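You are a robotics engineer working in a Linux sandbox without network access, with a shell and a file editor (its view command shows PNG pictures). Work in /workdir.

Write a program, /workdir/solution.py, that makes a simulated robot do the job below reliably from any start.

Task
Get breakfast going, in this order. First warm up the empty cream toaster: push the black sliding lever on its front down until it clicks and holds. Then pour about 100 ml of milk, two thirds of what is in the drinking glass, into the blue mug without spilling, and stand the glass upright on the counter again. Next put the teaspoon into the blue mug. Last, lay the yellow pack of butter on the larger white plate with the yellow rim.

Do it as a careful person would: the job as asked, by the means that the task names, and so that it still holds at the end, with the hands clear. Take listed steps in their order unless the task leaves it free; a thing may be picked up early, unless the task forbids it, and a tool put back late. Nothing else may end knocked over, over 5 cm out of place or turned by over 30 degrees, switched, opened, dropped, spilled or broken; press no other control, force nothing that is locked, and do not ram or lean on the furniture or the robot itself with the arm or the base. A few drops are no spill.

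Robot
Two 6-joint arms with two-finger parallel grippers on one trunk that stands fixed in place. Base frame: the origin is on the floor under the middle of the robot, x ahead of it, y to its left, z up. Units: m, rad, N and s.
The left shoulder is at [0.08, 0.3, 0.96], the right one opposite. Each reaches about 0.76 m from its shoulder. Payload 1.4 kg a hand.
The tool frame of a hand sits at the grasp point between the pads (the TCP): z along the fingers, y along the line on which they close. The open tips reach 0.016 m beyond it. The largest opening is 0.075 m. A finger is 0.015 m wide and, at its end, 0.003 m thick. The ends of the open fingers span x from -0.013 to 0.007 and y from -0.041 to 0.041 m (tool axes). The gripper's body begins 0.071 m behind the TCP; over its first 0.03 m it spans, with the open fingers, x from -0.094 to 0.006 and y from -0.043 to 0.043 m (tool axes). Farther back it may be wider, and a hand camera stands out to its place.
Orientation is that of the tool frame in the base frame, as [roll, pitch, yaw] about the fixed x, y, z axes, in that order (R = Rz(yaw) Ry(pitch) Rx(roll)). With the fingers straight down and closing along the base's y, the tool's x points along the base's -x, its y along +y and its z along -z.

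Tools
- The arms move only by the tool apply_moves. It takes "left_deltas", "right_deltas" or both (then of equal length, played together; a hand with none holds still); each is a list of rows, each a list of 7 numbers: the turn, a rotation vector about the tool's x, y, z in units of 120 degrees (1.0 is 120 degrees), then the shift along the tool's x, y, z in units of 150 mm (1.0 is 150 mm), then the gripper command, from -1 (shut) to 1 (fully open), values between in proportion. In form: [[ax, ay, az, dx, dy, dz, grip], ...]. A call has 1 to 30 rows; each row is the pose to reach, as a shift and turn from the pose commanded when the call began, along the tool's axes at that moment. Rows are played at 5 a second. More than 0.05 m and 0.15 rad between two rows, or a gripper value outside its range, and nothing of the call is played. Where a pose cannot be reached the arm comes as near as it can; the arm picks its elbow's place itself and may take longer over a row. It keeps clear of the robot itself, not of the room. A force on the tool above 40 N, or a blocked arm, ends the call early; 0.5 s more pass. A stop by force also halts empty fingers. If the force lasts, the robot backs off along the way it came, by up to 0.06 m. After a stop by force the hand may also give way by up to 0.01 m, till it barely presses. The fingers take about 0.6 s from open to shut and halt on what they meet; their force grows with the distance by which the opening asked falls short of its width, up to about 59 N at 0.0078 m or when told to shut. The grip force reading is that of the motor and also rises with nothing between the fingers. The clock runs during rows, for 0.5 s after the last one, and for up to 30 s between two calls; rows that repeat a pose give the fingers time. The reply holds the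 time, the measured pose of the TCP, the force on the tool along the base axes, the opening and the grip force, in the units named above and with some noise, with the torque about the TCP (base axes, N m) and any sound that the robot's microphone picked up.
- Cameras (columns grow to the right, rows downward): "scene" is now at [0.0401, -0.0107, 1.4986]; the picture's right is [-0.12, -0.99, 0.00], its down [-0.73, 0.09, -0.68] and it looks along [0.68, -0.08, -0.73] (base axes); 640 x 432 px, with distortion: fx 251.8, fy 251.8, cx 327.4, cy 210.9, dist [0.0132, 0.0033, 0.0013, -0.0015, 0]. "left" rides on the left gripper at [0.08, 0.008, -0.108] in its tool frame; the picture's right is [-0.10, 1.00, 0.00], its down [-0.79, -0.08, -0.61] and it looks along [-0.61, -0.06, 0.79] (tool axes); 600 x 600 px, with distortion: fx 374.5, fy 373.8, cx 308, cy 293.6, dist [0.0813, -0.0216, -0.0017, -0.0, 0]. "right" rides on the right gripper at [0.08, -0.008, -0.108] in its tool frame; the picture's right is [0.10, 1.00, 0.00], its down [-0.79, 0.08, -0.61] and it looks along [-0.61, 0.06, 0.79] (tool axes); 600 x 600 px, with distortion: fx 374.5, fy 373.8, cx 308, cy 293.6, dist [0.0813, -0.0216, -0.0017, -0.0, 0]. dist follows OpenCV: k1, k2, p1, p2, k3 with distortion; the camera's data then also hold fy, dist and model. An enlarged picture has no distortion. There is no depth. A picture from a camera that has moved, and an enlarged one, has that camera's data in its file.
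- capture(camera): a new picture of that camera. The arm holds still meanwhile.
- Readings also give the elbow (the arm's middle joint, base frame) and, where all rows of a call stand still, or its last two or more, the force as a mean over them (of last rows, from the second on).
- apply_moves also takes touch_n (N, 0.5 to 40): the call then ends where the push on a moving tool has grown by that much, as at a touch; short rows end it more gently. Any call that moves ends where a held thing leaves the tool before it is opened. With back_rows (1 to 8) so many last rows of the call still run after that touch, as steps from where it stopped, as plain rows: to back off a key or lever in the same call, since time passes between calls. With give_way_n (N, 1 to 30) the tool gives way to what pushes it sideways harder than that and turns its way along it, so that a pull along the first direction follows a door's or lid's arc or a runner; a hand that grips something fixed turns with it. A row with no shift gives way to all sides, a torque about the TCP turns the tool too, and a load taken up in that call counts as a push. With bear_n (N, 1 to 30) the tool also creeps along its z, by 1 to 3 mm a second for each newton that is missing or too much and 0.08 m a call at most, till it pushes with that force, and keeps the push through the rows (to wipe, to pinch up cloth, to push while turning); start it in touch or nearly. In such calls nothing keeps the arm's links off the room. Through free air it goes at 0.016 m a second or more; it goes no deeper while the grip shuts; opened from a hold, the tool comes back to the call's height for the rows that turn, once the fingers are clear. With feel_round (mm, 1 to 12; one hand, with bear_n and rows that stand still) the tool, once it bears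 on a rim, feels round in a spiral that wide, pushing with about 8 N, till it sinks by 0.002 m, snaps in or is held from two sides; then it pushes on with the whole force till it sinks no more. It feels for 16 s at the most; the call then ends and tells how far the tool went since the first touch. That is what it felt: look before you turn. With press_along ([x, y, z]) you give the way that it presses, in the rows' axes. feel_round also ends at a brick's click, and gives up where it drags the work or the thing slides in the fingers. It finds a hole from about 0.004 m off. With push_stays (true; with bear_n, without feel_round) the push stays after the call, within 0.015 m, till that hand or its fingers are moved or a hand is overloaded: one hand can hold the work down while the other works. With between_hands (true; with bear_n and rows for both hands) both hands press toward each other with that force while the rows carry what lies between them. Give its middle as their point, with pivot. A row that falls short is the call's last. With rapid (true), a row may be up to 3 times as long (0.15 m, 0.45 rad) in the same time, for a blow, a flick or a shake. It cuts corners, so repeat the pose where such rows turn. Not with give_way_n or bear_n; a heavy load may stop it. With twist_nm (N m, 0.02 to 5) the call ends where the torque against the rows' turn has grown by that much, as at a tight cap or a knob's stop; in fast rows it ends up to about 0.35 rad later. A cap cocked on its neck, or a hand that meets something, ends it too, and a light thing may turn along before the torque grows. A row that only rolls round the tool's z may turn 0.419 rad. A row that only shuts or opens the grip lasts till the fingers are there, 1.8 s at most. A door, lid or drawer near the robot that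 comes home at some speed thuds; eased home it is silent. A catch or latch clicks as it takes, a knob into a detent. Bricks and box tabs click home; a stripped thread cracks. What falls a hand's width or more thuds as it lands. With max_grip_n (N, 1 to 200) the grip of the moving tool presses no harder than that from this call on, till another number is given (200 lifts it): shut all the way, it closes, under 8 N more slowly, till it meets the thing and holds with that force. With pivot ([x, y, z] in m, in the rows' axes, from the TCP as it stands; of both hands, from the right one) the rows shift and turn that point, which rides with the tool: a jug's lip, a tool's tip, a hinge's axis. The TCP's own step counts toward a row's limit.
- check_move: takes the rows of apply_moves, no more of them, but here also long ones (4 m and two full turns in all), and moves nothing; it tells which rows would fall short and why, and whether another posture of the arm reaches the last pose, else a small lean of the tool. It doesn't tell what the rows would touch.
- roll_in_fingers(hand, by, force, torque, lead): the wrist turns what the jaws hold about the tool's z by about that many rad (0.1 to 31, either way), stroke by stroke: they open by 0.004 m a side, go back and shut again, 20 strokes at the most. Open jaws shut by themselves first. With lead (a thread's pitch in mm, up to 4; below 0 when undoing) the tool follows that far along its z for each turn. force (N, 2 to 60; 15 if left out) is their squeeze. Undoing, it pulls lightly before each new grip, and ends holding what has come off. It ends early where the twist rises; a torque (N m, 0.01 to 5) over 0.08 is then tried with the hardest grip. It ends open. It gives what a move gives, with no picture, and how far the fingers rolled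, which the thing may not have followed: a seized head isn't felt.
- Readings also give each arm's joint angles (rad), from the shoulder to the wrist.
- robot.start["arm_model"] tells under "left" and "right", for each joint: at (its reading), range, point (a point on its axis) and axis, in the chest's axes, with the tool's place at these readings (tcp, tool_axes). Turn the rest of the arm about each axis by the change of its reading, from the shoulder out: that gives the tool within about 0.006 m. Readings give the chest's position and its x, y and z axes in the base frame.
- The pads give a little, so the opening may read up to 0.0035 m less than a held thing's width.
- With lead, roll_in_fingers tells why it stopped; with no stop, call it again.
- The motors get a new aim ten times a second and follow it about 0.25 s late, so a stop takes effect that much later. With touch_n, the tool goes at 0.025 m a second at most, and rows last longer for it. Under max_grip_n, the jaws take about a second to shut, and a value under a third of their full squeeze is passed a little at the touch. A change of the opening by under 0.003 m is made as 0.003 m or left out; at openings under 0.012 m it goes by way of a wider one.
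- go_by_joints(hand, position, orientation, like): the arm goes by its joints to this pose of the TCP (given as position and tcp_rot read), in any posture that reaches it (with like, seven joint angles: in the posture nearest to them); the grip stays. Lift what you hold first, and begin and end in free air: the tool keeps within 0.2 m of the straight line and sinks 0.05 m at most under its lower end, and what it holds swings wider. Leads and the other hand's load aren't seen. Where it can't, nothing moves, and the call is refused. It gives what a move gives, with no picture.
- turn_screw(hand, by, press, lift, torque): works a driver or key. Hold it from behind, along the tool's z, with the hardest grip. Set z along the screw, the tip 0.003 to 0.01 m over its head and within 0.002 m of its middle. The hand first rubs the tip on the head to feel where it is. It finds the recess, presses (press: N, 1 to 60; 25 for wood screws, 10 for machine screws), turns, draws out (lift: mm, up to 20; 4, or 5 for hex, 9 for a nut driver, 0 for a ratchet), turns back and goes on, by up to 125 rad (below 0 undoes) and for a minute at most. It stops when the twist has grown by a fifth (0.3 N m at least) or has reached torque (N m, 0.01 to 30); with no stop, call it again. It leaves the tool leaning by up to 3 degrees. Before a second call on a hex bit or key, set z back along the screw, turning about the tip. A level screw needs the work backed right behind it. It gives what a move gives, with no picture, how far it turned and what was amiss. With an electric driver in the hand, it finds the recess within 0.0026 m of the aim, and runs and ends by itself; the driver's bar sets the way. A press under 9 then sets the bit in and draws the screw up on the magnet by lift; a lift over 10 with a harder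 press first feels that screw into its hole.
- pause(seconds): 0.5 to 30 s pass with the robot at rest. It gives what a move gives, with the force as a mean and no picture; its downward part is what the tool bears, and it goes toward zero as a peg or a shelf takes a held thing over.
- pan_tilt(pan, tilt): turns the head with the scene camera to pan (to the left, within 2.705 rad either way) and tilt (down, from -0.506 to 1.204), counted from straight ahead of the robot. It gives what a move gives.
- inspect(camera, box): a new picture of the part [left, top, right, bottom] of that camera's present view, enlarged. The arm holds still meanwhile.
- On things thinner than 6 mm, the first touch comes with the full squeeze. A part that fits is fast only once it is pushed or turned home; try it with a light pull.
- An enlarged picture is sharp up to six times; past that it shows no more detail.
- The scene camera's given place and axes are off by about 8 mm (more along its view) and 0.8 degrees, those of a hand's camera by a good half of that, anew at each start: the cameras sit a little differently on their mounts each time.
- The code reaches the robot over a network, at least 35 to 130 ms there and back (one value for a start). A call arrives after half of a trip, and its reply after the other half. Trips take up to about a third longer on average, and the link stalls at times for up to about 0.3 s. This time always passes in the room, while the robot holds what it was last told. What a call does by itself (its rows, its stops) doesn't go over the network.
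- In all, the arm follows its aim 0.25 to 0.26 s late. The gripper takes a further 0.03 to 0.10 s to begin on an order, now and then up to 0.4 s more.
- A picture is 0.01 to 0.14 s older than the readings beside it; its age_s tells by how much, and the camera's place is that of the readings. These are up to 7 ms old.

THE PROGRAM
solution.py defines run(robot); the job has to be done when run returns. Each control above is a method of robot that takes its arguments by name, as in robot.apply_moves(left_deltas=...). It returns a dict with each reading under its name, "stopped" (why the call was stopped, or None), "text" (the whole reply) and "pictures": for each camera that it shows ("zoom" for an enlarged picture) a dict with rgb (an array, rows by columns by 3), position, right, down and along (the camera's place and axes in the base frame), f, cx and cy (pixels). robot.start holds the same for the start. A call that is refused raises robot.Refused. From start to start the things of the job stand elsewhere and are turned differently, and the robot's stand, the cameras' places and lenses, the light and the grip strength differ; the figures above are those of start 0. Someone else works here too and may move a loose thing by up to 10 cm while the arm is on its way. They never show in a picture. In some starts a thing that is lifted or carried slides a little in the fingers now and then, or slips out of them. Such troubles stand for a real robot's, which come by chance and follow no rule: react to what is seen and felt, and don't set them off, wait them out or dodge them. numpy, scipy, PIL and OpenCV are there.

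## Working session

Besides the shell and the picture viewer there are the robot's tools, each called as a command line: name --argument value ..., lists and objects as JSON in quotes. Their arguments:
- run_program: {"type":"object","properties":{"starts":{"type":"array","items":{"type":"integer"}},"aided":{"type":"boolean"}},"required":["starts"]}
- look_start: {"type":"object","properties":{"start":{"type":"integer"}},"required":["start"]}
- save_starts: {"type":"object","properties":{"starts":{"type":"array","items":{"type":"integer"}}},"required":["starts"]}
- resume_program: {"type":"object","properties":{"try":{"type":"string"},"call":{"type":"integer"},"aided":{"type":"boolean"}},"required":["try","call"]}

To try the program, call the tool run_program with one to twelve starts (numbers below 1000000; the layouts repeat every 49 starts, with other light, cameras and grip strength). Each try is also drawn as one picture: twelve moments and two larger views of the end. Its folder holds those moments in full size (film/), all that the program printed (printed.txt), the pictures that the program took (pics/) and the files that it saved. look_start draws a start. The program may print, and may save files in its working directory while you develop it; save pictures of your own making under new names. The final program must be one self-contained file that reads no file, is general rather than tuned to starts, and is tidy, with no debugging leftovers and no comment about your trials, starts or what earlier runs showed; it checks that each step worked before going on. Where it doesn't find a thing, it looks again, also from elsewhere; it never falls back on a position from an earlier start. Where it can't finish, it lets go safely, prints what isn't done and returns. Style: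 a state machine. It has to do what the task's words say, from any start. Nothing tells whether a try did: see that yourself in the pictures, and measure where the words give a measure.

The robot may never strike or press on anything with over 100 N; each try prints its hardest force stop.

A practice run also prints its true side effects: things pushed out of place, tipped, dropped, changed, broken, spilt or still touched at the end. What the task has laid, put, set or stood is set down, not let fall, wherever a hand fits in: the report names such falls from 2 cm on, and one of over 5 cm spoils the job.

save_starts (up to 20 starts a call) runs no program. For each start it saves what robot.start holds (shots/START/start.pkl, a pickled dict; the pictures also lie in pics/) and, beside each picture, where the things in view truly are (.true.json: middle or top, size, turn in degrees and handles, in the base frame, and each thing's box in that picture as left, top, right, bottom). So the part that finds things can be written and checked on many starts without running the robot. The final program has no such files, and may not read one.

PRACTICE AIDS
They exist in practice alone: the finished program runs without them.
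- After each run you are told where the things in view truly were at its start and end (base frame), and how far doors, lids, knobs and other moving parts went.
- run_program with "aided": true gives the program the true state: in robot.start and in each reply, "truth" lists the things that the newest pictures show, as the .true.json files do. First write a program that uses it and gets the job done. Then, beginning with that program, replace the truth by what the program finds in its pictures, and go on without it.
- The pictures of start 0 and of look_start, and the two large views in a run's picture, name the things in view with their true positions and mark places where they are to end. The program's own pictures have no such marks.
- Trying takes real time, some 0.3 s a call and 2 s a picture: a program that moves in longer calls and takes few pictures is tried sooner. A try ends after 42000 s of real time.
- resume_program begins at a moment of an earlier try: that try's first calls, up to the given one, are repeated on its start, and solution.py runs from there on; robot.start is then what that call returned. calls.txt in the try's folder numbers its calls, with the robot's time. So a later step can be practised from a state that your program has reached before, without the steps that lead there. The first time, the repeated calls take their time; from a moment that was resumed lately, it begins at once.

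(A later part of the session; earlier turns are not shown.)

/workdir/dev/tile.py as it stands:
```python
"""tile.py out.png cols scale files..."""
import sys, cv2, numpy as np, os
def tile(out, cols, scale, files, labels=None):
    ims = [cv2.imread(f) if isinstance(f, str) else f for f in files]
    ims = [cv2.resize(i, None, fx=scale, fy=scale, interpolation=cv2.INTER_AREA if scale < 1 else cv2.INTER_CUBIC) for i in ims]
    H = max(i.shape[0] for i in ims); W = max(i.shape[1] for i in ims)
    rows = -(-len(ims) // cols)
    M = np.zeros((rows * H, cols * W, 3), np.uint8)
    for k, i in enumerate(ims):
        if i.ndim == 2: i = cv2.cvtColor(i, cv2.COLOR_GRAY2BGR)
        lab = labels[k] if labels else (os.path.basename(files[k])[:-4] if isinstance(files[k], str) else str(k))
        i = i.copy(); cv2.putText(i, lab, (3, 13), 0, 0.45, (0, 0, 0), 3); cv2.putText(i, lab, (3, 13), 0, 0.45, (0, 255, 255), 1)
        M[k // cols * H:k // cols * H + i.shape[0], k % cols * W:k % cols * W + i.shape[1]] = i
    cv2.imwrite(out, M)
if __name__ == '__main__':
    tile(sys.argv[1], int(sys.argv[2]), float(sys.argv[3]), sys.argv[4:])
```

```bash
cd /workdir; cat src/50_arm.py src/60_plans.py
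```

```text
# ---------------------------------------------------------------- moving
def rows_along(path, step):
    """Lists of poses for the calls that follow a path, at most `step` (m) apart, setting off and coming to rest gently."""
    moves = np.array([between(a, b) for a, b in zip(path, path[1:])])
    lengths = np.maximum(np.linalg.norm(moves[:, :3], axis=1), np.linalg.norm(moves[:, 3:], axis=1) / 3.5) + 1e-9
    run = np.concatenate([[0], np.cumsum(lengths)])
    calls = int(np.ceil(run[-1] / step / 24))
    count = int(np.ceil(run[-1] / step / calls)) + 2
    pace = np.minimum(np.minimum(np.arange(count) + 1, count - np.arange(count)), 3)
    for call in range(calls):
        places = np.interp((call + np.cumsum(pace) / pace.sum()) / calls * run[-1], run, np.arange(len(run)))
        poses = [nudged(path[k], (place - k) * moves[k]) for place in places for k in [min(int(place), len(moves) - 1)]]
        yield poses + poses[-1:]


class Load:
    """A held thing: its frame in the tool frame, the frame that it was taken from, its shape as balls and its weight (N)."""

    def __init__(self, name, frame, home, shape, weight):
        self.name, self.frame, self.home, self.shape, self.weight = name, frame, home, shape, weight

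    @property
    def balls(self):
        return carried(self.frame, self.shape)


def straight(first, last, count=6):
    return [nudged(first, share * between(first, last)) for share in np.linspace(0, 1, count)]


class Arm:
    """One arm, moved and read in the frame of the counter's map."""

    FAST, STEADY, SLOW = 0.03, 0.014, 0.005

    def __init__(self, robot, side):
        self.robot, self.side = robot, side
        self.kinematics = Kinematics(robot.start["arm_model"][side], np.array(robot.start["chest position"]))
        self.error = PoseError(self.kinematics)
        self.note(robot.start)
        self.aim, self.asked = self.read, OPEN
        self.given_mount = self.mount = inverse(self.read) @ View(robot.start["pictures"][side]).T
        self.calibrated, self.load = False, None

    def note(self, reply):
        self.read = pose(reply[f"{self.side}_position"], Rotation.from_euler("xyz", reply[f"{self.side}_tcp_rot"]).as_matrix())
        self.opening, self.force = reply[f"{self.side}_opening"], np.array(reply[f"{self.side}_contact_force"])

    @property
    def pose(self):
        return self.error.true(self.read)

    def play(self, aims, touching=False, **options):
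        """One call through poses as the motors read them. A stop is trouble unless a touch is expected."""
        moves = [inverse(self.aim) @ aim for aim in aims]
        rows = [[*turn_vector(move[:3, :3]) / np.radians(120), *move[:3, 3] / 0.15, 2 * self.asked / OPEN - 1] for move in moves]
        reply = self.robot.apply_moves(**{f"{self.side}_deltas": [[float(value) for value in row] for row in rows]}, **options)
        self.note(reply)
        astray = not touching and np.linalg.norm((aims[-1] - self.bearing_load(self.read))[:3, 3]) > 0.04
        self.aim = self.bearing_load(self.read) if reply["stopped"] or astray else aims[-1]
        if reply["stopped"] and not touching:
            raise Trouble(f"the {self.side} arm was stopped: {reply['stopped']}")
        return reply

    def grip(self, opening, **options):
        self.asked = opening
        return self.play([self.aim] * 5, **options)

    def glide(self, aims, step):
        for poses in rows_along([self.aim, *aims], step):
            self.play(poses)

    def bearing_load(self, read):
        """What to ask for so that the hand, sagging under its load, comes to this reading."""
        if self.load is None:
            return read
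        return self.kinematics.bent(read, self.kinematics.give(read, self.load.balls[:, :3].mean(0), self.load.weight * UP))

    def command(self, T):
        return self.bearing_load(self.error.read(T))

    def follow(self, path, step):
        self.glide([self.command(T) for T in path], step)

    def proceed(self, path, step):
        """Follows a path that begins at the present goal, and keeps the correction that was made there."""
        aims = [self.command(T) for T in path]
        self.glide([nudged(aim, between(aims[0], self.aim)) for aim in aims[1:]], step)

    def urged(self, goal, share=1.0):
        """The present command, with what the joints lack of the goal added to it."""
        now, wanted = self.kinematics.solve(np.array([self.read, self.error.read(goal)]))[0]
        return self.kinematics.bent(self.aim, share * (wanted - now))

    def settle(self, goal, within):
        """Makes up for what friction leaves of the way to the goal."""
        for _ in range(4):
            miss = between(self.read, self.error.read(goal))
            if max(np.linalg.norm(miss[:3]), 0.12 * np.linalg.norm(miss[3:])) < within:
                return
            if np.linalg.norm(miss[:3]) > 0.025 or np.linalg.norm(miss[3:]) > 0.12:
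                raise Trouble(f"the {self.side} arm is held up")
            self.play([self.urged(goal, 0.8)] * 2)

    def go(self, goal, step, within=None):
        self.follow([goal], step)
        if within:
            self.settle(goal, within)

    def parts(self):
        """The arm as convex parts, each a set of points."""
        corners = np.column_stack(combinations(*[[-1, 1]] * 3))
        hand = [finger_points(self.opening, -1), finger_points(self.opening, 1), RAIL,
                corners * (0.03, 0.03, 0.05) + (-0.044, 0, -0.15), corners * (0.06, 0.014, 0.012) + (0.045, 0, -0.12)]
        joints = [self.kinematics.base, *self.kinematics.solve(self.pose)[2]]
        hand += [self.load.balls[:, :3]] if self.load else []
        return [carry(self.pose, part) for part in hand] + [np.vstack([0.04 * corners + a, 0.04 * corners + b]) for a, b in zip(joints, joints[1:])]

    def solid(self, T, opening):
        """The hand and the wrist at a pose, as a solid for the other arm to keep clear of."""
        shape = np.vstack([carried(T, hand_balls(opening)), balls(self.kinematics.solve(T)[2][1:], 0.045)])
        return lambda p: (distance.cdist(p.reshape(-1, 3), shape[:, :3]) - shape[:, 3]).min(1).reshape(p.shape[:-1]) - 0.003

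    def gap(self, T, room, opening=None, load=None):
        """How far the arm, with the hand at each of these poses, stays from the room's solids."""
        shape = hand_balls(self.opening if opening is None else opening)
        joints = self.kinematics.solve(T)[2]
        forearm = [joints[..., :1, :] * share + joints[..., 1:2, :] * (1 - share) for share in (0.25, 0.5)]
        links = room.distance(np.concatenate([joints[..., 1:, :]] + forearm, -2)).min(-1) - 0.045
        return np.minimum(gap(T, shape if load is None else np.vstack([shape, load.balls]), room), links)

    def route(self, stops, level):
        """Poses through the stops: by the joints, or straight where the load has to stay level."""
        path = [stops[0]]
        for first, last in zip(stops, stops[1:]):
            a, b = self.kinematics.solve(np.array([first, last]))[0]
            count = 2 + int(np.linalg.norm((last - first)[:3, 3]) / 0.02 + np.abs(b - a).max() / 0.15)
            if level:
                path += straight(first, last, count)[1:]
            else:
                path += [self.kinematics.chain(q)[0] for q in np.linspace(a, b, count)[1:-1]] + [last]

    def way(self, start, goal, room, level=False):
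        """The shortest of some detours that keeps clear of the room, and by how much it misses the wanted clearance."""
        ends = self.gap(np.array([start, goal]), room, load=self.load)
        aside = lambda T, back, up: shifted(T, up * UP - back * heading(bearing(T[:3, 3] - self.kinematics.base)))
        middle = self.route([start, goal], level)
        middle, detours = middle[len(middle) // 2], [[]]
        for back, up in sorted(zip(*combinations([0, 0.05, 0.1, 0.18], [0, 0.04, 0.08, 0.13, 0.19])), key=lambda d: np.hypot(*d))[1:]:
            raised = [aside(T, back, up) for T in (start, middle, goal)]
            detours += [raised[1:2], raised[:1], raised[2:], raised[::2]]
        best = (None, -np.inf)
        for stops in detours:
            if all(self.kinematics.slack(T) > 0.004 for T in stops):
                path = self.route([start, *stops, goal], level)
                apart = np.linalg.norm(path[:, None, :3, 3] - np.array([start, goal])[:, :3, 3], axis=-1)
                wanted = np.minimum((np.minimum(ends, 0.02) - 0.003 + 0.2 * apart).min(1), 0.03)
                spare = (self.gap(path, room, load=self.load) - wanted).min()
                if spare > best[1] and self.kinematics.slack(path[1:]).min() > -0.001:
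                    best = (path, spare)
                if best[1] >= 0:
                    break
        return best

    def travel(self, goal, room, step=FAST, level=False):
        path, spare = self.way(self.pose, goal, room, level)
        if spare < -0.015:
            raise Trouble(f"the {self.side} arm has no free way")
        self.follow(path[1:], step)

    def look(self, counter_map):
        """A view of the hand's camera. It also tells where the hand truly is, if it is located on the map."""
        view = View(self.robot.capture(camera=self.side)["pictures"][self.side])
        self.read = view.T @ inverse(self.given_mount)
        view.T = self.mount
        view.hide([RAIL, finger_points(self.opening, -1), finger_points(self.opening, 1)], 3 if self.calibrated else 20)
        view.T = self.pose @ self.mount
        view.located = counter_map.locate(view)
        if view.located:
            self.error.learn(self.read, view.T @ inverse(self.mount))
        return view

    def calibrate(self, view):
        """Corrects the camera's mount from a view that shows the open fingertips against something light."""
        tips, seen = TIP + np.outer([-1, 1], [0, self.opening / 2 + 0.002, 0]), []
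        for column, row in np.int32(view.project(tips, self.given_mount)):
            patch = cv2.resize(view.grey[row - 32:row + 48, column - 40:column + 40], None, fx=4, fy=4, interpolation=cv2.INTER_CUBIC)
            dark = cv2.morphologyEx((patch < np.mean(np.percentile(patch, (5, 90)))).astype(np.uint8), cv2.MORPH_OPEN, np.ones((9, 9)))
            finger = [pixels_of(part) for part in blobs(dark, 2000) if part[-1].any() and not part[0].any()]
            if not finger:
                return
            top = finger[0][:, 1].min()
            end = finger[0][finger[0][:, 1] < top + 40]
            if np.ptp(end[:, 0]) > 80:
                return
            seen.append(np.array([end[end[:, 1] < top + 10, 0].mean() + 0.5, top]) / 4 - 0.5 + (column - 40, row - 32))
        misfit = lambda step: np.concatenate([(view.project(tips, nudged(self.given_mount, step)) - seen).ravel() / 0.4, step[:3] / 0.004, step[3:] / 0.008])
        best = optimize.least_squares(misfit, np.zeros(6), x_scale=0.01)
        if best.cost < 15:
            self.mount, self.calibrated = nudged(self.given_mount, best.x), True
            if view.located:
                self.error.learn(self.read, view.T @ inverse(self.mount))

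    def choose(self, poses, cost, room, least, opening=None, load=None):
        """The index of the cheapest of these poses that is in reach and clear of the room, or None."""
        order = np.argsort(cost)
        order = order[self.kinematics.slack(poses[order]) > 0.008]
        for batch in np.array_split(order, len(order) // 100 + 1):
            free = batch[self.gap(poses[batch], room, opening, load) > least] if len(batch) else batch
            if len(free):
                return free[0]
        return None

    def vantage(self, point, room, dip, distance, rise=0.25, swing=0.0):
        """A pose whose camera sees the point from about this distance, `rise` rad above the picture's middle."""
        swings, dips, far = combinations(degrees(-45, 45, 15), degrees(20, 85, 5), distance * np.array([1, 1.1, 1.25, 1.5]))
        R = tool_axes(bearing(point - self.kinematics.base) + swings, dips)
        spot = carry(self.mount, np.outer(far, [0, -np.sin(rise), np.cos(rise)]))
        poses = pose(point - np.einsum("nij,nj->ni", R, spot), R)
        best = self.choose(poses, np.abs(swings - swing) + np.abs(dips - dip) + 2 * (far / distance - 1), room, 0.02, OPEN, self.load)
        if best is None:
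            raise Trouble(f"the {self.side} hand finds no place to look from")
        return poses[best]


# ---------------------------------------------------------------- plans
def backed(T, distance):
    """The poses drawn back along their fingers."""
    return T @ pose((0, 0, -distance))


def cheapest(cost, what):
    if not np.isfinite(cost).any():
        raise Trouble(f"there is no way to {what}")
    return int(np.argmin(cost))


def risk(arm, stages, room, opening, wanted, least, load=None):
    """For rows of poses: the cost of coming near the room or the end of the reach, without limit where they won't do."""
    slack = np.minimum.reduce([arm.kinematics.slack(T) for T in stages])
    cost, able = np.full(len(slack), np.inf), np.flatnonzero(slack > 0.006)
    for T in stages:
        if len(able):
            clear = arm.gap(T[able], room, opening, load)
            cost[able] = np.maximum(np.where(np.isinf(cost[able]), 0, cost[able]), np.maximum(1 - clear / wanted, 0) ** 2)
            cost[able[clear < least]] = np.inf
            able = able[clear >= least]
    return cost + 0.5 * np.clip(1 - slack / 0.025, 0, 1) ** 2


def plan_press(arm, toaster, room):
    """The pose of the shut hand whose fingertips rest on the raised lever."""
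    swings, dips = combinations(degrees(-20, 20, 5), degrees(15, 45, 2.5))
    R = tool_axes(bearing(-toaster[:3, 0]) + swings, dips)
    poses = pose(carry(toaster, (0.012, 0, LEVER_TOP)) - R @ TIP, R)
    stages = [shifted(poses, height * UP) for height in (0.012, -LEVER_TRAVEL)]
    cost = risk(arm, stages, room.without("toaster", "lever"), 0, 0.03, 0.005)
    return poses[cheapest(cost + 0.5 * np.abs(swings) + np.abs(dips - 0.6), "reach the lever")]


def glass_contents():
    """Even cells of the glass's inside, in the frame of its foot, and their volumes in ml."""
    x, y, h = combinations(np.linspace(-1, 1, 41), np.linspace(-1, 1, 41), np.arange(0.0005, GLASS_HEIGHT - GLASS_FLOOR, 0.001))
    bore, inside = BORE + BORE_TAPER * h, np.hypot(x, y) <= 1
    return np.column_stack([x * bore, y * bore, h + GLASS_FLOOR])[inside], 1e3 * (0.05 * bore[inside]) ** 2


def milk_volume(depth):
    return 1e6 * np.pi * depth * (BORE ** 2 + BORE * BORE_TAPER * depth + (BORE_TAPER * depth) ** 2 / 3)


def tilt_keeping(volume):
    """The tilt at which so many ml stand level with the glass's lip."""
    cells, volumes = glass_contents()
    tilts, lip = degrees(0, 90, 2), np.array([BORE + BORE_TAPER * (GLASS_HEIGHT - GLASS_FLOOR), 0, GLASS_HEIGHT])
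    kept = [volumes[(cells - lip) @ (-np.sin(tilt), 0, np.cos(tilt)) < 0].sum() for tilt in tilts]
    return np.interp(-volume, -np.array(kept), tilts)


def glass_balls():
    rings = [circle(GLASS_RADIUS, height, 12) for height in (0, GLASS_HEIGHT)]
    return np.vstack([balls(rings, 0), balls(np.outer([0.034, 0.055, 0.076], UP), GLASS_RADIUS)])


def pouring(mug, toward, spin, tilt, brim):
    """The glass's frame, spun about its axis and tilted toward a bearing, with its lip over the mug from the tilt `brim` on."""
    toward, spin = np.broadcast_arrays(toward, spin)
    early = np.clip(brim - 0.1, 0.5, 1.1)
    height = np.interp(tilt, [0, early, early + 0.35], [0.055, (0.029 + 0.011 / np.cos(early)) / np.tan(early), 0.024])
    ahead = min(-0.012, height * np.tan(tilt) - MUG_RADIUS - 0.011 / np.cos(tilt))
    R = turn(np.multiply.outer(toward, UP)) @ turn([0, tilt, 0])
    lip = mug + ahead * heading(toward) + (MUG_HEIGHT + height) * UP
    return pose(lip - R @ (GLASS_RADIUS, 0, GLASS_HEIGHT), R @ turn(np.multiply.outer(spin, UP)))


def plan_pour(arm, grasp, start, mug, room, brim, last):
    """The bearing to pour toward, the glass's spin and their cost, for a hand at `grasp` in the glass's frame that comes from `start`."""
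    toward, aside = combinations(degrees(-180, 170, 10), np.concatenate([degrees(-100, -30, 10), degrees(30, 100, 10)]))
    spin = aside - bearing(grasp[:3, 2])
    glasses = [pouring(mug, toward, spin, tilt, brim) for tilt in (last + 0.05, brim, brim / 2, 0)]
    stream = turned(mug, lambda r, h: beyond(r - 0.018, h - MUG_HEIGHT - 0.025))
    cost = risk(arm, [glass @ grasp for glass in glasses], Room(room, stream=stream), 2 * GLASS_RADIUS, 0.025, 0.006)
    able = np.flatnonzero(np.isfinite(cost))
    for glass in glasses if len(able) else []:
        cost[able] += np.where(gap(glass[able], glass_balls(), room) > 0.007, 0, np.inf)
        cost[able] += np.maximum(1 - gap(glass[able], glass_balls(), room.without("mug", "counter")) / 0.03, 0) ** 2
    cost += 0.1 * np.abs(wrap(toward + aside - bearing(start[:3, 2]))) + 0.7 * np.linalg.norm((glasses[-1] @ grasp - start)[:, :3, 3], axis=1)
    best = np.argmin(cost)
    return toward[best], spin[best], cost[best]


def plan_glass_grasp(arm, foot, mug, room, brim, last):
    """The hand's pose round the glass, chosen so that it can also pour."""
    options, swings = [], degrees(-80, 80, 5)
    for height, dip in zip(*combinations([0.055, 0.067], degrees(22, 46, 6))):
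        R = tool_axes(bearing(foot - arm.kinematics.base) + swings, dip)
        poses = pose(foot + height * UP - 0.002 * R[..., 2], R)
        stages = [poses, backed(poses, 0.03), backed(poses, 0.06), shifted(poses, 0.03 * UP)]
        cost = risk(arm, stages, room, OPEN, 0.02, 0.004) + 0.2 * np.abs(swings)
        best = np.argmin(cost)
        if np.isfinite(cost[best]):
            pour = plan_pour(arm, shifted(poses[best], -foot), poses[best], mug, room, brim, last)[2]
            options.append((cost[best] + pour + 0.5 * dip + 4 * height, poses[best]))
    return options[cheapest(np.array([cost for cost, _ in options]), "take the glass and pour")][1]


def pinches(frame, pitches, leans, skews):
    """Tool axes that close across a lying thing's length: pitched along it, leaning across it and skewed to it."""
    pitch, lean, skew, flip = combinations(pitches, leans, skews, [0, np.pi])
    about = lambda axis, angle: turn(np.outer(angle, np.eye(3)[axis]))
    return frame[:3, :3] @ about(2, skew) @ about(0, lean) @ about(1, pitch) @ about(2, flip) @ tool_axes(0, np.pi / 2), pitch, lean, skew


def lowered(R, point, opening, floor):
    """Poses whose fingertips are just over the floor's height, with their pads round a point."""
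    ends = np.vstack([finger_points(opening, side)[::9] for side in (-1, 1)])
    poses = pose(point - R @ (-0.002, 0, 0.008), R)
    poses[:, :3, 3] += R[..., 2] * ((floor - carry(poses, ends)[..., 2].min(1)) / np.minimum(R[:, 2, 2], -0.1))[:, None]
    return poses


def plan_spoon_grasp(arm, spoon, room):
    """The hand's pose round the neck of the lying spoon, and its cost."""
    R, pitch, lean, skew = pinches(spoon, degrees(-55, 55, 5), degrees(-30, 30, 5), degrees(-20, 20, 10))
    poses = lowered(R, carry(spoon, (0, 0, 0.01)), PINCH, spoon[2, 3] + 0.0015)
    cost = 0.3 * pitch ** 2 + 3 * lean ** 2 + 3 * skew ** 2
    room = Room(room, counter=lambda p: p[..., 2] - COUNTER + 0.015).without("spoon", *["plate"] * bool(spoon[2, 3] > COUNTER))
    cost += risk(arm, [poses, backed(poses, 0.025)], room, PINCH, 0.015, 0.002) + risk(arm, [backed(poses, 0.05)], room, OPEN, 0.015, 0.002)
    best = np.argmin(cost)
    return poses[best], cost[best]


def spoon_balls():
    along = np.linspace(-0.066, 0.02, 8)
    handle = np.column_stack([along, np.zeros(8), np.interp(along, SPOON_HANDLE[:, 0], SPOON_HANDLE[:, 1])])
    return np.vstack([balls(handle, 0.002), balls([[x, y, 0.008] for x in (0.038, 0.06) for y in (-0.005, 0.005)], 0.008)])


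def plan_dip(arm, spoon, mug, room):
    """For a spoon with this frame in the hand: the hand's poses over the mug and with the bowl at its floor, and their cost."""
    swings, dips, rolls = combinations(degrees(-60, 60, 15), degrees(15, 80, 5), degrees(-100, 100, 20))
    R = tool_axes(bearing(mug - arm.kinematics.base) + swings, dips, rolls)
    axis = R @ spoon[:3, 0]
    steep = np.arcsin(-axis[:, 2])
    tips = mug + (MUG_FLOOR + 0.006) * UP + axis * (1, 1, 0) * 0.03 / np.maximum(-axis[:, 2:], 0.5)
    inside, over = (pose(tip - R @ carry(spoon, SPOON_TIP), R) for tip in (tips, mug + (MUG_HEIGHT + 0.02) * UP))
    cost = np.where(steep > 0.93, 2 * (steep - 1.08) ** 2 + 0.2 * np.abs(swings) + 0.2 * np.abs(rolls), np.inf)
    able = np.flatnonzero(steep > 0.93)
    cost[able] += risk(arm, [inside[able], over[able], backed(inside[able], 0.04)], room, PINCH, 0.02, 0.004)
    best = np.argmin(cost)
    return over[best], inside[best], cost[best]


def spoon_holds(along, angles):
    """Frames of the spoon in a hand that holds its faces at a place along it, the bowl so far turned from the fingers toward the camera."""
    middle = (along, 0, np.interp(along, SPOON_HANDLE[:, 0], SPOON_HANDLE[:, 1]))
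    lengthwise = [np.array([[0, side, 0], [0, 0, side], [1, 0, 0]]) for side in (1, -1)]
    return [pose((-0.002, 0, 0.003), turn([0, angle, 0]) @ R) @ pose(-np.array(middle)) for angle in angles for R in lengthwise]


def sight_of_stone(arm, poses, counter_map):
    """The share of the hand camera's view that shows the stone from near enough to locate it."""
    rays = np.column_stack(combinations(np.linspace(-0.7, 0.7, 7), np.linspace(-0.7, -0.1, 5), [1.0]))
    cameras = poses @ arm.mount
    rays = unit(rays) @ np.swapaxes(cameras[:, :3, :3], 1, 2)
    spots = cameras[:, None, :3, 3] + rays * (COUNTER - cameras[:, None, 2:3, 3]) / np.minimum(rays[..., 2:], -0.01)
    cells = (spots[..., 1::-1] - counter_map.grid.low[::-1]) / counter_map.grid.cell
    return (sample(counter_map.stony.astype(np.float32), cells) * (rays[..., 2] < -0.22)).mean(1)


def plan_pass(giver, taker, holds, plate, room, counter_map):
    """The giver's pose, and the spoon's frame in the taker's hand, for handing the spoon over low above the plate."""
    swings, dips, rolls = combinations(degrees(-50, 70, 10), degrees(0, 70, 10), degrees(-110, 110, 10))
    R = tool_axes(bearing(plate - taker.kinematics.base) - np.sign(taker.kinematics.base[1]) * swings, dips, rolls)
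    own, options = giver.solid(giver.pose, 0), []
    for hold, price in holds:
        relative = giver.load.frame @ inverse(hold)
        apart = gap(giver.pose @ np.array([backed(relative, back) for back in (0, 0.025, 0.05)]), hand_balls(2 * PINCH), Room(hand=own)).min()
        if apart < 0.003:
            continue
        for back, side, height in zip(*combinations([0.02, 0.06, 0.1], [-0.04, 0, 0.04], [0.07, 0.1, 0.13])):
            takes = pose(plate + (-back, side, height) - R @ hold[:3, 3], R)
            gives = takes @ inverse(relative)
            able = np.flatnonzero((taker.kinematics.slack(takes) > 0.015) & (giver.kinematics.slack(gives) > 0.015))
            cost = price + 3 * (back + abs(side)) + 4 * height + max(1 - apart / 0.012, 0) + 0.15 * np.abs(swings[able])
            options += [(value, gives[k], takes[k], hold) for value, k in zip(cost, able)]
    if not options:
        raise Trouble("the hands cannot meet")
    cost, gives, takes, holds = (np.array(column) for column in zip(*options))
    for arm, poses in ((giver, gives), (taker, takes)):
        cost += np.maximum(1 - sight_of_stone(arm, poses, counter_map) / 0.3, 0)
    for batch in np.array_split(np.argsort(cost), len(cost) // 300 + 1):
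        total = cost[batch] + risk(giver, [gives[batch], backed(gives[batch], 0.04)], room, PINCH, 0.025, 0.01, giver.load)
        total += risk(taker, [takes[batch], backed(takes[batch], 0.05)], room, 2 * PINCH, 0.025, 0.01)
        if np.isfinite(total).any():
            return gives[batch[total.argmin()]], holds[batch[total.argmin()]]
    raise Trouble("the hands have no room to meet")


def butter_balls():
    return balls(np.column_stack(combinations(np.linspace(-0.5, 0.5, 5), np.linspace(-0.5, 0.5, 3), [0, 1])) * BUTTER, 0)


def plan_laying(arm, butter, plate, room):
    """For butter with this frame in the hand: the hand's pose that lays it on the plate, and its cost."""
    yaw, short, tilt = combinations(degrees(-180, 170, 10), [0, 0.015, 0.03], degrees(0, 18, 6))
    away = heading(bearing(plate - arm.kinematics.base))
    frames = pose(plate - np.outer(short, away), turn(np.outer(tilt, np.cross(away, UP))) @ turn(np.outer(yaw, UP)))
    frames[:, 2, 3] -= gap(frames, butter_balls(), Room(plate=room["plate"]))
    poses = frames @ inverse(butter)
    lenient = Room(room, plate=lambda p: room["plate"](p) + 0.015, counter=lambda p: room["counter"](p) + 0.01)
    cost = risk(arm, [poses, shifted(poses, 0.025 * UP), backed(poses, 0.04)], lenient, OPEN, 0.02, 0.008)
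    cost += 12 * short + 8 * tilt ** 2 + 0.1 * np.abs(wrap(bearing(poses[:, :3, 2]) - bearing(away)))
    best = np.argmin(cost)
    return poses[best], cost[best]


def plan_butter_grasp(arm, butter, plate, room):
    """The hand's pose round the lying butter from which it can also lay it on the plate, and its cost."""
    R, pitch, lean, skew = pinches(butter, degrees(-55, 55, 5), degrees(-20, 20, 4), degrees(-12, 12, 6))
    poses = lowered(R, carry(butter, (0, 0, 0.02)), OPEN, butter[2, 3] + 0.006)
    corners = carry(inverse(poses) @ butter, np.column_stack(combinations(np.linspace(-0.05, 0.05, 21), [-0.031, 0.031], np.linspace(0, 0.04, 9))))
    near = (corners[..., 2] < 0.018) & (corners[..., 0] < 0.01) & (corners[..., 0] > 0.66 * corners[..., 2] - 0.023)
    low, high = np.where(near, corners[..., 1], 1).min(1), np.where(near, corners[..., 1], -1).max(1)
    poses[:, :3, 3] += R[..., 1] * ((low + high) / 2)[:, None]
    play = (OPEN - high + low) / 2
    cost = np.where((play > 0.002) & (play < 0.01), 0.3 * pitch ** 2 + 200 * (0.0065 - play) + 2 * lean ** 2, np.inf)
    room = room.without("butter")
    lenient = Room(room, counter=lambda p: room["counter"](p) + 0.015).without("spoon", *["plate"] * bool(butter[2, 3] > COUNTER))
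    able = np.flatnonzero(np.isfinite(cost))
    cost[able] += risk(arm, [poses[able], backed(poses[able], 0.04), shifted(poses[able], 0.03 * UP)], lenient, OPEN, 0.018, 0.003)
    best = (None, np.inf)
    for k in np.argsort(cost)[:150]:
        if cost[k] < best[1]:
            total = cost[k] + plan_laying(arm, inverse(poses[k]) @ butter, plate, room)[1]
            best = min(best, (poses[k], total), key=lambda option: option[1])
    return best


def plan_rest(arm, room, counter_map):
    """The hand's pose that sets its load down where it came from, or as near to that as there is room."""
    load = arm.load
    x, y, yaw = combinations(np.linspace(0, 0.08, 5), np.linspace(-0.08, 0.08, 9), degrees(-40, 40, 20))
    frames = pose(load.home[:3, 3] + np.column_stack([x, y, 0 * x]), turn(np.outer(yaw, UP)) @ load.home[:3, :3])
    poses, away = frames @ inverse(load.frame), np.hypot(x, y)
    room = room.without("counter", *["plate"] * bool(load.home[2, 3] > COUNTER + 0.002))
    cost = risk(arm, [poses, backed(poses, 0.05)], room, OPEN, 0.012, 0.0) + 20 * away + np.abs(yaw)
    cost[(gap(frames, load.shape, room) < 0) | ((away > 0) & ~counter_map.bare(frames[:, :3, 3]))] = np.inf
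    return poses[cheapest(cost, f"set the {load.name} down")]
```

```bash
cd /workdir; cat src/70_job.py; cat dev/x_rec.py dev/build.py dev/lib.py
```

```text
# ---------------------------------------------------------------- the job
def moved(first, second):
    """How far a thing's ends have gone between two of its frames."""
    step = between(first, second)
    return np.linalg.norm(step[:3]) + 0.06 * np.linalg.norm(step[3:])


class Job:
    """A state machine: each state is a method that returns the next one."""

    STRIP = [on_counter((0.58, y), 0.03) for y in (0.27, -0.03, -0.36, -0.62)]
    THINGS = dict(plate=0.0, toaster=0.2, mug=-0.35, glass=-0.25, butter=0.3, spoon=0.2)  # where along the counter the search begins
    TRIES = 6

    def __init__(self, robot):
        self.robot = robot
        self.arms = self.left, self.right = Arm(robot, "left"), Arm(robot, "right")
        self.head, self.head_error, self.map = None, np.zeros(6), None
        self.at, self.room = {}, Room(counter=lambda p: p[..., 2] - COUNTER)
        self.handles, self.depth, self.keep = [], None, None
        self.steps = [("look over the counter", self.surveyed, self.survey),
                      ("push the toaster's lever down", self.toaster_is_on, self.press_lever),
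                      ("pour the milk and stand the glass on the counter", self.milk_is_poured, self.take_glass),
                      ("put the teaspoon into the mug", self.spoon_is_in, self.take_spoon),
                      ("lay the butter on the plate", self.butter_is_on, self.take_butter)]
        self.tries = self.troubles = 0

    def run(self):
        state = self.next_step
        while state:
            try:
                state = state()
            except (Trouble, self.robot.Refused) as trouble:
                print(f"{state.__name__}: {trouble}")
                self.troubles += 1
                state = self.recover if self.troubles < 2 * self.TRIES else self.give_up

    # ------------------------------------------------------------ seeing
    def place(self, name):
        return self.at[name][:3, 3]

    def zoom(self, point, half=0.25):
        """The head's enlarged view of so many metres to either side of a point, without what the arms hide."""
        (column, row), width = self.head.project(point), half / self.head.pixel_size(point)
        box = np.clip([column - width, row - 0.675 * width, column + width, row + 0.675 * width], 0, self.head.free.shape[::-1] * 2)
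        view = View(self.robot.inspect(camera="scene", box=[int(edge) for edge in box])["pictures"]["zoom"])
        view.T = nudged(view.T, self.head_error)
        view.hide(self.left.parts() + self.right.parts(), 8)
        return view

    def note(self, name, frame):
        if name == "butter" and name in self.at and frame[:3, 0] @ self.at[name][:3, 0] < 0:
            frame = frame @ pose(R=turn(np.pi * UP))
        self.at[name], foot = frame, frame[:3, 3]
        self.room[name] = {"plate": lambda: plate_solid(foot), "toaster": lambda: toaster_solid(frame),
                           "mug": lambda: mug_solid(foot, self.handles), "glass": lambda: glass_solid(foot),
                           "butter": lambda: butter_solid(frame), "spoon": lambda: spoon_solid(frame)}[name]()

    def lift_at(self, point):
        """The height of what a thing lies on there."""
        return PLATE_FLOOR if "plate" in self.at and np.hypot(*(point - self.place("plate"))[:2]) < 0.1 else 0.0

    def find(self, name, view, near, reach):
        """The frame of a thing that the view shows, or None."""
        if name == "toaster":
            return find_toaster(view)
        if name == "plate":
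            found = find_plate(view)
            return None if found is None else pose(found)
        if name == "mug":
            found = find_mug(view, [near])
            if found:
                known = name in self.at and np.linalg.norm(found[0] - self.place(name)) < 0.008
                both = np.intersect1d(self.handles, found[1]) if known else []
                self.handles = both if len(both) else found[1]
            return found and pose(found[0])
        if name == "glass":
            found = find_glass(view, [(near, self.depth)] if self.depth else [])
            self.depth = found[1] if found else self.depth
            return found and pose(found[0])
        search = (lambda lift: find_butter(view, lift)) if name == "butter" else (lambda lift: find_spoon(view, near, reach, lift))
        found = search(self.lift_at(near))
        if found and self.lift_at(found[0][:3, 3]) != self.lift_at(near):
            found = search(self.lift_at(found[0][:3, 3]))
        if name == "spoon" and found[1] < (0.22 if reach < 0.05 and moved(self.at[name], found[0]) < 0.012 else 0.4):
            return None
        return found and found[0]

    def spot(self, name, view, near=None, reach=0.12):
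        """Looks for a thing in a view and notes its place; tells whether it was found."""
        frame = self.find(name, view, self.place(name) if near is None else near, reach)
        if frame is not None:
            self.note(name, frame)
        return frame is not None

    def glance(self, name):
        return self.spot(name, self.zoom(self.place(name) + 0.03 * UP, 0.16))

    def seek(self, name):
        """Finds a thing: from the head at its last place and along the counter, then from the hands."""
        if name in self.at and self.glance(name):
            return
        points = [on_counter((x, y)) for x in (0.54, 0.68) for y in np.arange(0.36, -0.7, -0.16)]
        points.sort(key=lambda point: np.linalg.norm(point - (self.place(name) if name in self.at else on_counter((0.55, self.THINGS[name])))))
        if any(self.spot(name, self.zoom(point + 0.03 * UP, 0.16), point) for point in points):
            return
        for point in points[:6]:
            arm = self.left if point[1] > -0.1 else self.right
            arm.travel(arm.vantage(point, self.room, 1.0, 0.3), self.room)
            found = self.spot(name, arm.look(self.map), point, 0.15)
            self.park(arm)
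            if found:
                return
        raise Trouble(f"the {name} is not to be seen")

    # ------------------------------------------------------------ moves that the steps share
    def around(self, arm):
        """The room with the other hand in it."""
        other = self.right if arm is self.left else self.left
        return Room(self.room, hand=other.solid(other.pose, other.opening))

    def parked(self, arm):
        side = np.sign(arm.kinematics.base[1])
        return pose((0.24, 0.52 * side, 1.0), tool_axes(0.9 * side, 1.3))

    def park(self, arm):
        if np.linalg.norm((self.parked(arm) - arm.pose)[:3, 3]) > 0.04:
            arm.travel(self.parked(arm), self.around(arm))

    def ready(self, arm):
        """Calibrates a hand's camera with the fingertips in front of the plate."""
        arm.grip(OPEN)
        for far, swing in ((0.25, 0), (0.23, 0.3), (0.27, -0.3)):
            if not arm.calibrated:
                arm.travel(arm.vantage(self.place("plate") + PLATE_FLOOR * UP, self.room, 1.2, far, 0.1, swing), self.room)
                arm.calibrate(arm.look(self.map))

    def approach(self, arm, name, grasp, backs):
        """Brings the open hand round a thing, looking at it again on the way."""
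        planned = self.at[name]
        goal = lambda back: backed(self.at[name] @ inverse(planned) @ grasp, back)
        arm.travel(goal(backs[0]), self.room)
        for back in backs[1:] + backs[-1:]:
            if not self.spot(name, arm.look(self.map), reach=0.03) or moved(planned, self.at[name]) > 0.015:
                raise Trouble(f"the {name} is no longer where it was")
            arm.go(goal(back), arm.STEADY) if np.linalg.norm(between(arm.pose, goal(back))[:3]) > 0.02 else arm.settle(goal(back), 0.0015)
        arm.proceed([goal(backs[-1]), goal(0)], arm.SLOW)
        arm.look(self.map)
        arm.settle(goal(0), 0.003)

    def hold(self, arm, name, shape, weight):
        """Notes that the shut hand holds a thing."""
        arm.look(self.map)
        arm.load = Load(name, inverse(arm.pose) @ self.at[name], self.at[name], shape, weight)
        self.room.pop(name)

    def set_down(self, arm, goal):
        """Lowers the load till it stands, lets go and draws the hand back."""
        load, above = arm.load, shifted(goal, 0.012 * UP)
        arm.go(above, arm.SLOW)
        arm.look(self.map)
        arm.settle(above, 0.003)
        low = shifted(goal, -0.003 * UP)
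        arm.glide([nudged(arm.command(low), between(arm.command(above), arm.aim)), arm.error.read(low)], arm.SLOW)
        for _ in range(3):
            arm.look(self.map)
            if arm.pose[2, 3] < goal[2, 3] + 0.003:
                break
            arm.glide([shifted(arm.aim, (low - arm.pose)[2, 3] * UP)], arm.SLOW)
        self.note(load.name, lying([*(frame := arm.pose @ load.frame)[:2, 3], bearing(frame[:3, 0]) * (load.name != "glass")], self.lift_at(frame[:3, 3])))
        self.let_go(arm, PINCH if load.name == "spoon" else OPEN)

    def let_go(self, arm, opening):
        arm.load = None
        arm.grip(opening)
        arm.glide([backed(arm.aim, 0.055)], arm.SLOW)

    # ------------------------------------------------------------ states
    def next_step(self):
        """Goes on with the first step that is not seen to be done."""
        while self.steps:
            _, done, begin = self.steps[0]
            if not done():
                self.tries += 1
                return begin if self.tries <= self.TRIES else self.give_up
            self.steps.pop(0)
            self.tries = self.troubles = 0
        return None

    def recover(self):
        """Sets down what is held, and parks the arms."""
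        for arm in self.arms:
            if arm.load and arm.load.name != "spoon" and arm.opening < 0.03:
                self.at[arm.load.name], arm.load = pose(on_counter(arm.pose[:2, 3])), None
            if arm.load:
                goal = plan_rest(arm, self.room, self.map)
                arm.travel(shifted(goal, 0.025 * UP), self.around(arm), arm.STEADY, level=True)
                self.set_down(arm, goal)
        for arm in self.arms:
            self.park(arm)
        return self.next_step

    def give_up(self):
        for words, _, _ in self.steps:
            print("Not done:", words)
        return None

    def surveyed(self):
        return all(name in self.at for name in self.THINGS)

    def survey(self):
        if self.head is None:
            for arm in self.arms:
                arm.follow([shifted(arm.pose, (-0.1, 0, 0.015)), self.parked(arm)], arm.FAST)
            self.robot.pan_tilt(pan=0.0, tilt=0.82)
            self.head = View(self.robot.capture(camera="scene")["pictures"]["scene"])
        self.head_error = np.zeros(6)
        tiles = [self.zoom(point) for point in self.STRIP]
        for tile in tiles[1:2] + tiles:
            if (plate := find_plate(tile)) is not None:
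                self.head_error = seat_head(tile, plate)
                break
        for tile in tiles:
            tile.T = nudged(tile.T, self.head_error)
        self.map = CounterMap(tiles)
        nearest = {name: np.abs(np.array(self.STRIP)[:, 1] - y).argmin() for name, y in self.THINGS.items()}
        missing = [name for name, k in nearest.items() if name == "spoon" or not self.spot(name, tiles[k], self.STRIP[k])]
        self.room["clutter"] = self.room.without("clutter").clutter(self.map)
        for name in missing:
            self.seek(name)
            self.room["clutter"] = self.room.without("clutter").clutter(self.map)
        return self.next_step

    def toaster_is_on(self):
        view = self.zoom(carry(self.at["toaster"], (0, 0, 0.1)), 0.18)
        if not self.spot("toaster", view):
            self.seek("toaster")
        drop = lever_drop(view, self.at["toaster"]) or 0.0
        self.room["lever"] = union(lever_solid(self.at["toaster"], 0), lever_solid(self.at["toaster"], drop))
        return drop > LEVER_TRAVEL - 0.015

    def press_lever(self):
        arm, toaster = self.left, self.at["toaster"]
        self.ready(arm)
        arm.grip(0)
        print("empty", arm.opening, end=" ")
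        touch, out = plan_press(arm, toaster, self.room), 0.05 * toaster[:3, 0]
        arm.travel(shifted(touch, out + 0.005 * UP), self.room)
        arm.look(self.map)
        arm.go(shifted(touch, 0.012 * UP), arm.STEADY)
        arm.look(self.map)
        arm.settle(shifted(touch, 0.01 * UP), 0.002)
        sunk, firm = lambda: (touch - arm.pose)[2, 3], 0
        for _ in range(24):
            before = sunk()
            miss = between(arm.pose, shifted(touch, -min(before + 0.025, LEVER_TRAVEL + 0.015) * UP))
            reply = arm.play([nudged(arm.aim, share * miss) for share in (0.25, 0.5, 0.75, 1, 1)], touching=True)
            print("%.0f/%.0f" % (1000 * sunk(), arm.force[2]), end=" ")
            firm += sunk() > LEVER_TRAVEL - 0.01 and sunk() - before < 0.002
            if firm > 2 * self.tries - 1 or reply["stopped"] or arm.force[2] > 32 or sunk() > LEVER_TRAVEL + 0.015:
                break
        arm.go(shifted(touch, (0.012 - sunk()) * UP), arm.STEADY)
        arm.go(shifted(arm.pose, out + 0.01 * UP), arm.STEADY)
        self.park(arm)
        return self.next_step

    def milk_is_poured(self):
        self.seek("glass")
        return self.keep is not None and milk_volume(self.depth) < self.keep + 20

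    def tilts(self):
        """The glass's tilt when the milk comes to its lip, and when enough has left it."""
        return tilt_keeping(milk_volume(self.depth)), tilt_keeping(self.keep) + 0.023

    def weigh_glass(self):
        """Sees how the glass sits in the fingers and how much milk it holds."""
        arm = self.right
        found = refit_glass(arm.look(self.map), arm.pose @ arm.load.frame, arm.pose[:3, 1], self.depth)
        print(found and "g%.0f/%.0fml/%.2f" % (1000 * moved(arm.pose @ arm.load.frame, found[0]), milk_volume(found[1]), found[2]), end=" ")
        if found is None:
            raise Trouble("the glass is not as expected in the fingers")
        arm.load.frame, self.depth = inverse(arm.pose) @ found[0], found[1]
        arm.load.weight = 1.8 + 0.01 * milk_volume(self.depth)

    def take_glass(self):
        arm = self.right
        self.ready(arm)
        self.glance("mug")
        self.keep = self.keep or 2 * milk_volume(self.depth) / 3 - 50
        grasp = plan_glass_grasp(arm, self.place("glass"), self.place("mug"), self.room.without("glass"), *self.tilts())
        self.approach(arm, "glass", grasp, (0.11, 0.055))
        arm.grip(0, max_grip_n=45)
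        if abs(arm.opening - 2 * GLASS_RADIUS) > 0.006:
            self.let_go(arm, OPEN)
            raise Trouble("the fingers missed the glass")
        self.hold(arm, "glass", glass_balls(), 0)
        self.weigh_glass()
        arm.go(shifted(arm.pose, 0.02 * UP), arm.SLOW)
        return self.pour_milk

    def pour_milk(self):
        arm, glass = self.right, self.right.load
        self.weigh_glass()
        self.glance("mug")
        mug, (brim, last) = self.place("mug"), self.tilts()
        toward, spin, cost = plan_pour(arm, inverse(glass.frame), arm.pose, mug, self.room, brim, last)
        if not np.isfinite(cost):
            raise Trouble("there is no way to pour")
        at = lambda tilt: pouring(mug, toward, spin, tilt, brim) @ inverse(glass.frame)
        arm.travel(at(0), self.room, arm.STEADY, level=True)
        self.weigh_glass()
        seen = self.glance("mug")
        print("mug", seen, "%.0f" % (1000 * np.linalg.norm(self.place("mug") - mug)), end=" ")
        if np.linalg.norm(self.place("mug") - mug) > 0.006:
            return self.pour_milk
        poised = brim - 0.12
        arm.follow([at(tilt) for tilt in np.linspace(0, poised, 12)], arm.STEADY)
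        arm.look(self.map)
        arm.settle(at(poised), 0.003)
        offset, aims = between(arm.command(at(poised)), arm.aim), []
        for tilt in np.linspace(poised, last, 8)[1:]:
            glass.weight = 1.8 + 0.01 * np.interp(tilt, (brim, last), (milk_volume(self.depth), self.keep))
            aims.append(nudged(arm.command(at(tilt)), offset))
        arm.glide(aims, 0.01)
        arm.look(self.map)
        print("last", np.round(1000 * between(at(last), arm.pose)[:3]), "%.1f/%.1f" % (np.degrees(np.arccos((arm.pose @ glass.frame)[2, 2])), np.degrees(last)), end=" ")
        self.zoom(mug + 0.08 * UP, 0.15)
        arm.note(self.robot.pause(seconds=1.5))
        arm.proceed([at(tilt) for tilt in np.linspace(last, 0, 16)], 0.022)
        self.depth *= self.keep / milk_volume(self.depth)
        self.weigh_glass()
        return self.pour_milk if milk_volume(self.depth) > self.keep + 12 else self.stand_glass

    def stand_glass(self):
        arm = self.right
        arm.travel(shifted(plan_rest(arm, self.room, self.map), 0.02 * UP), self.room, arm.STEADY, level=True)
        self.weigh_glass()
        self.set_down(arm, plan_rest(arm, self.room, self.map))
        self.park(arm)
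        return self.next_step

    def spoon_is_in(self):
        self.seek("mug")
        if "spoon" not in self.at:
            return True
        self.seek("spoon")
        return False

    def take_spoon(self):
        arm = self.left
        self.ready(arm)
        grasp, cost = plan_spoon_grasp(arm, self.at["spoon"], self.room)
        if not np.isfinite(cost):
            raise Trouble("there is no way to take the spoon")
        arm.grip(PINCH)
        self.approach(arm, "spoon", grasp, (0.1, 0.045))
        arm.grip(0, max_grip_n=40)
        print("spoon", arm.opening, end=" ")
        self.hold(arm, "spoon", spoon_balls(), 0.2)
        arm.go(shifted(arm.pose, 0.035 * UP), arm.SLOW)
        arm.look(self.map)
        return self.pass_spoon

    def pass_spoon(self):
        giver, taker = self.arms
        self.ready(taker)
        holds = [(hold, plan_dip(taker, hold, self.place("mug"), self.room)[2]) for hold in spoon_holds(-0.05, degrees(0, 45, 15))]
        give, hold = plan_pass(giver, taker, [pair for pair in holds if np.isfinite(pair[1])], self.place("plate"), self.room, self.map)
        giver.travel(give, self.around(giver))
        giver.look(self.map)
        self.zoom((giver.pose @ giver.load.frame)[:3, 3], 0.15)
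        take = giver.pose @ giver.load.frame @ inverse(hold)
        taker.grip(2 * PINCH)
        taker.travel(backed(take, 0.05), Room(self.around(taker), spoon=spoon_solid(take @ hold)))
        taker.look(self.map)
        taker.settle(backed(take, 0.05), 0.0015)
        taker.proceed([backed(take, 0.05), take], taker.SLOW)
        taker.look(self.map)
        taker.settle(take, 0.002)
        self.zoom(take[:3, 3], 0.15)
        giver.look(self.map)
        taker.grip(0, max_grip_n=40)
        print("pass", taker.opening, end=" ")
        taker.look(self.map)
        taker.load = Load("spoon", inverse(taker.pose) @ take @ hold, take @ hold, spoon_balls(), 0.2)
        self.let_go(giver, PINCH)
        taker.look(self.map)
        giver.look(self.map)
        self.zoom(take[:3, 3], 0.15)
        self.park(giver)
        return self.put_spoon

    def put_spoon(self):
        arm = self.right
        self.glance("mug")
        over, inside, cost = plan_dip(arm, arm.load.frame, self.place("mug"), self.room)
        if not np.isfinite(cost):
            raise Trouble("there is no way to the mug")
        arm.travel(over, self.room)
        arm.look(self.map)
        self.zoom(self.place("mug") + 0.08 * UP, 0.15)
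        arm.settle(over, 0.003)
        arm.proceed([over, inside], arm.SLOW)
        arm.look(self.map)
        self.zoom(self.place("mug") + 0.08 * UP, 0.15)
        self.let_go(arm, PINCH)
        arm.look(self.map)
        del self.at["spoon"]
        self.park(arm)
        return self.next_step

    def butter_is_on(self):
        self.seek("plate")
        self.seek("butter")
        return np.linalg.norm((self.place("butter") - self.place("plate"))[:2]) < 0.05

    def take_butter(self):
        arm = self.left
        self.ready(arm)
        grasp, cost = plan_butter_grasp(arm, self.at["butter"], self.place("plate"), self.room)
        if grasp is None:
            raise Trouble("there is no way to take the butter")
        self.approach(arm, "butter", grasp, (0.11, 0.05))
        arm.grip(0, max_grip_n=5)
        print("butter", arm.opening, end=" ")
        if abs(arm.opening - BUTTER[1]) > 0.007:
            self.let_go(arm, OPEN)
            raise Trouble("the fingers missed the butter")
        self.hold(arm, "butter", butter_balls(), 2.45)
        arm.go(shifted(arm.pose, 0.025 * UP), arm.SLOW)
        arm.look(self.map)
        return self.lay_butter

    def lay_butter(self):
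        arm = self.left
        self.glance("plate")
        goal, cost = plan_laying(arm, arm.load.frame, self.place("plate"), self.room)
        if not np.isfinite(cost):
            raise Trouble("there is no way to the plate")
        arm.travel(shifted(goal, 0.025 * UP), self.room, arm.STEADY, level=True)
        arm.look(self.map)
        self.set_down(arm, goal)
        self.park(arm)
        return self.next_step


def run(robot):
    Job(robot).run()


import pickle as _pk, traceback as _tb
np.set_printoptions(precision=4, suppress=True, linewidth=200)
_LOG = []
class _Rec:
    def __init__(s, robot): s._r = robot; s.start = robot.start; s.Refused = robot.Refused; s.n = 0; s.truth = None
    def __getattr__(s, name):
        f = getattr(s._r, name)
        def call(**kw):
            r = f(**kw); s.n += 1
            s.truth = r.get('truth') or s.truth
            if r.get('stopped'): print('  [%d stopped: %s]' % (s.n, r['stopped']))
            for line in r['text'].splitlines():
                if 'sound' in line.lower() or 'heard' in line.lower(): print('  [%d %s]' % (s.n, line))
            return r
        return call
def _keep(cls, name, cam):
    f = getattr(cls, name)
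    def g(self, *a, **k):
        v = f(self, *a, **k)
        e = dict(cam=cam(self), view=v, n=self.robot.n, truth=self.robot.truth, by=_tb.extract_stack()[-2].name)
        if cls is Arm: e.update(pose=self.pose, read=self.read, mount=self.mount, opening=self.opening)
        _LOG.append(e)
        return v
    setattr(cls, name, g)
_keep(Arm, 'look', lambda s: s.side); _keep(Job, 'zoom', lambda s: 'zoom')
_run = run
def run(robot):
    try: _run(_Rec(robot))
    except Exception: _tb.print_exc(file=__import__('sys').stdout)
    for e in _LOG:
        v = e.pop('view'); e.update(rgb=v.rgb, K=v.K, T=v.T, free=np.packbits(v.free), located=getattr(v, 'located', None))
    _pk.dump(_LOG, open('log.pkl', 'wb'))
"""build.py [extra files]: src/*.py (+ extras) -> solution.py"""
import glob,sys
parts=[open(f).read() for f in sorted(glob.glob('/workdir/src/*.py'))+sys.argv[1:]]
text=''.join(parts)
compile(text,'solution.py','exec')
open('/workdir/solution.py','w').write(text)
print(len(text.splitlines()),'lines')
import glob, pickle, sys, time
sys.path.insert(0, '/workdir/dev')
from tile import tile
for _f in sorted(glob.glob('/workdir/src/*.py')):
    exec(compile(open(_f).read(), _f, 'exec'))
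np.set_printoptions(precision=4, suppress=True, linewidth=200)
def load(run): return pickle.load(open(f'/workdir/runs/{run}/log.pkl', 'rb'))
def truth_of(tr, name):
    c = [t for t in tr or [] if t['name'] == name]
    return max(c, key=lambda t: t['centre'][1]) if c else None
def read_pose(r, side): return pose(r[side + '_position'], Rotation.from_euler('xyz', r[side + '_tcp_rot']).as_matrix())
def bgr(v): return v.rgb[:, :, ::-1].copy()
def dots(im, px, col=(255, 0, 255), r=1):
    for p in np.reshape(px, (-1, 2)):
        if np.abs(p).max() < 5000: cv2.circle(im, (int(round(p[0] * 8)), int(round(p[1] * 8))), r * 8 if r else 3, col, -1, cv2.LINE_AA, 3)
    return im
def prepared():
    D = pickle.load(open('/tmp/prep.pkl', 'rb'))
    for s, d in D.items():
        for w in d['views']:
            v = View(w['pic']); v.T = w['T']
            if w['cam'] in ('left', 'right'): v.free[420:] = False
            w['view'] = v
    return D
def views(run):
    import os
    if not os.path.isdir('/workdir/runs/'+run): run=os.path.basename(sorted(glob.glob('/workdir/runs/*_start'+run))[-1])
    L=load(run)
    for e in L:
        v=View.__new__(View); v.rgb,v.K,v.T,v.located=e['rgb'],e['K'],e['T'],e['located']
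        v.free=np.unpackbits(e['free'])[:v.rgb.shape[0]*v.rgb.shape[1]].reshape(v.rgb.shape[:2])>0
        v.grey=cv2.cvtColor(v.rgb,cv2.COLOR_RGB2GRAY).astype(np.float32); e['view']=v
    return L
```

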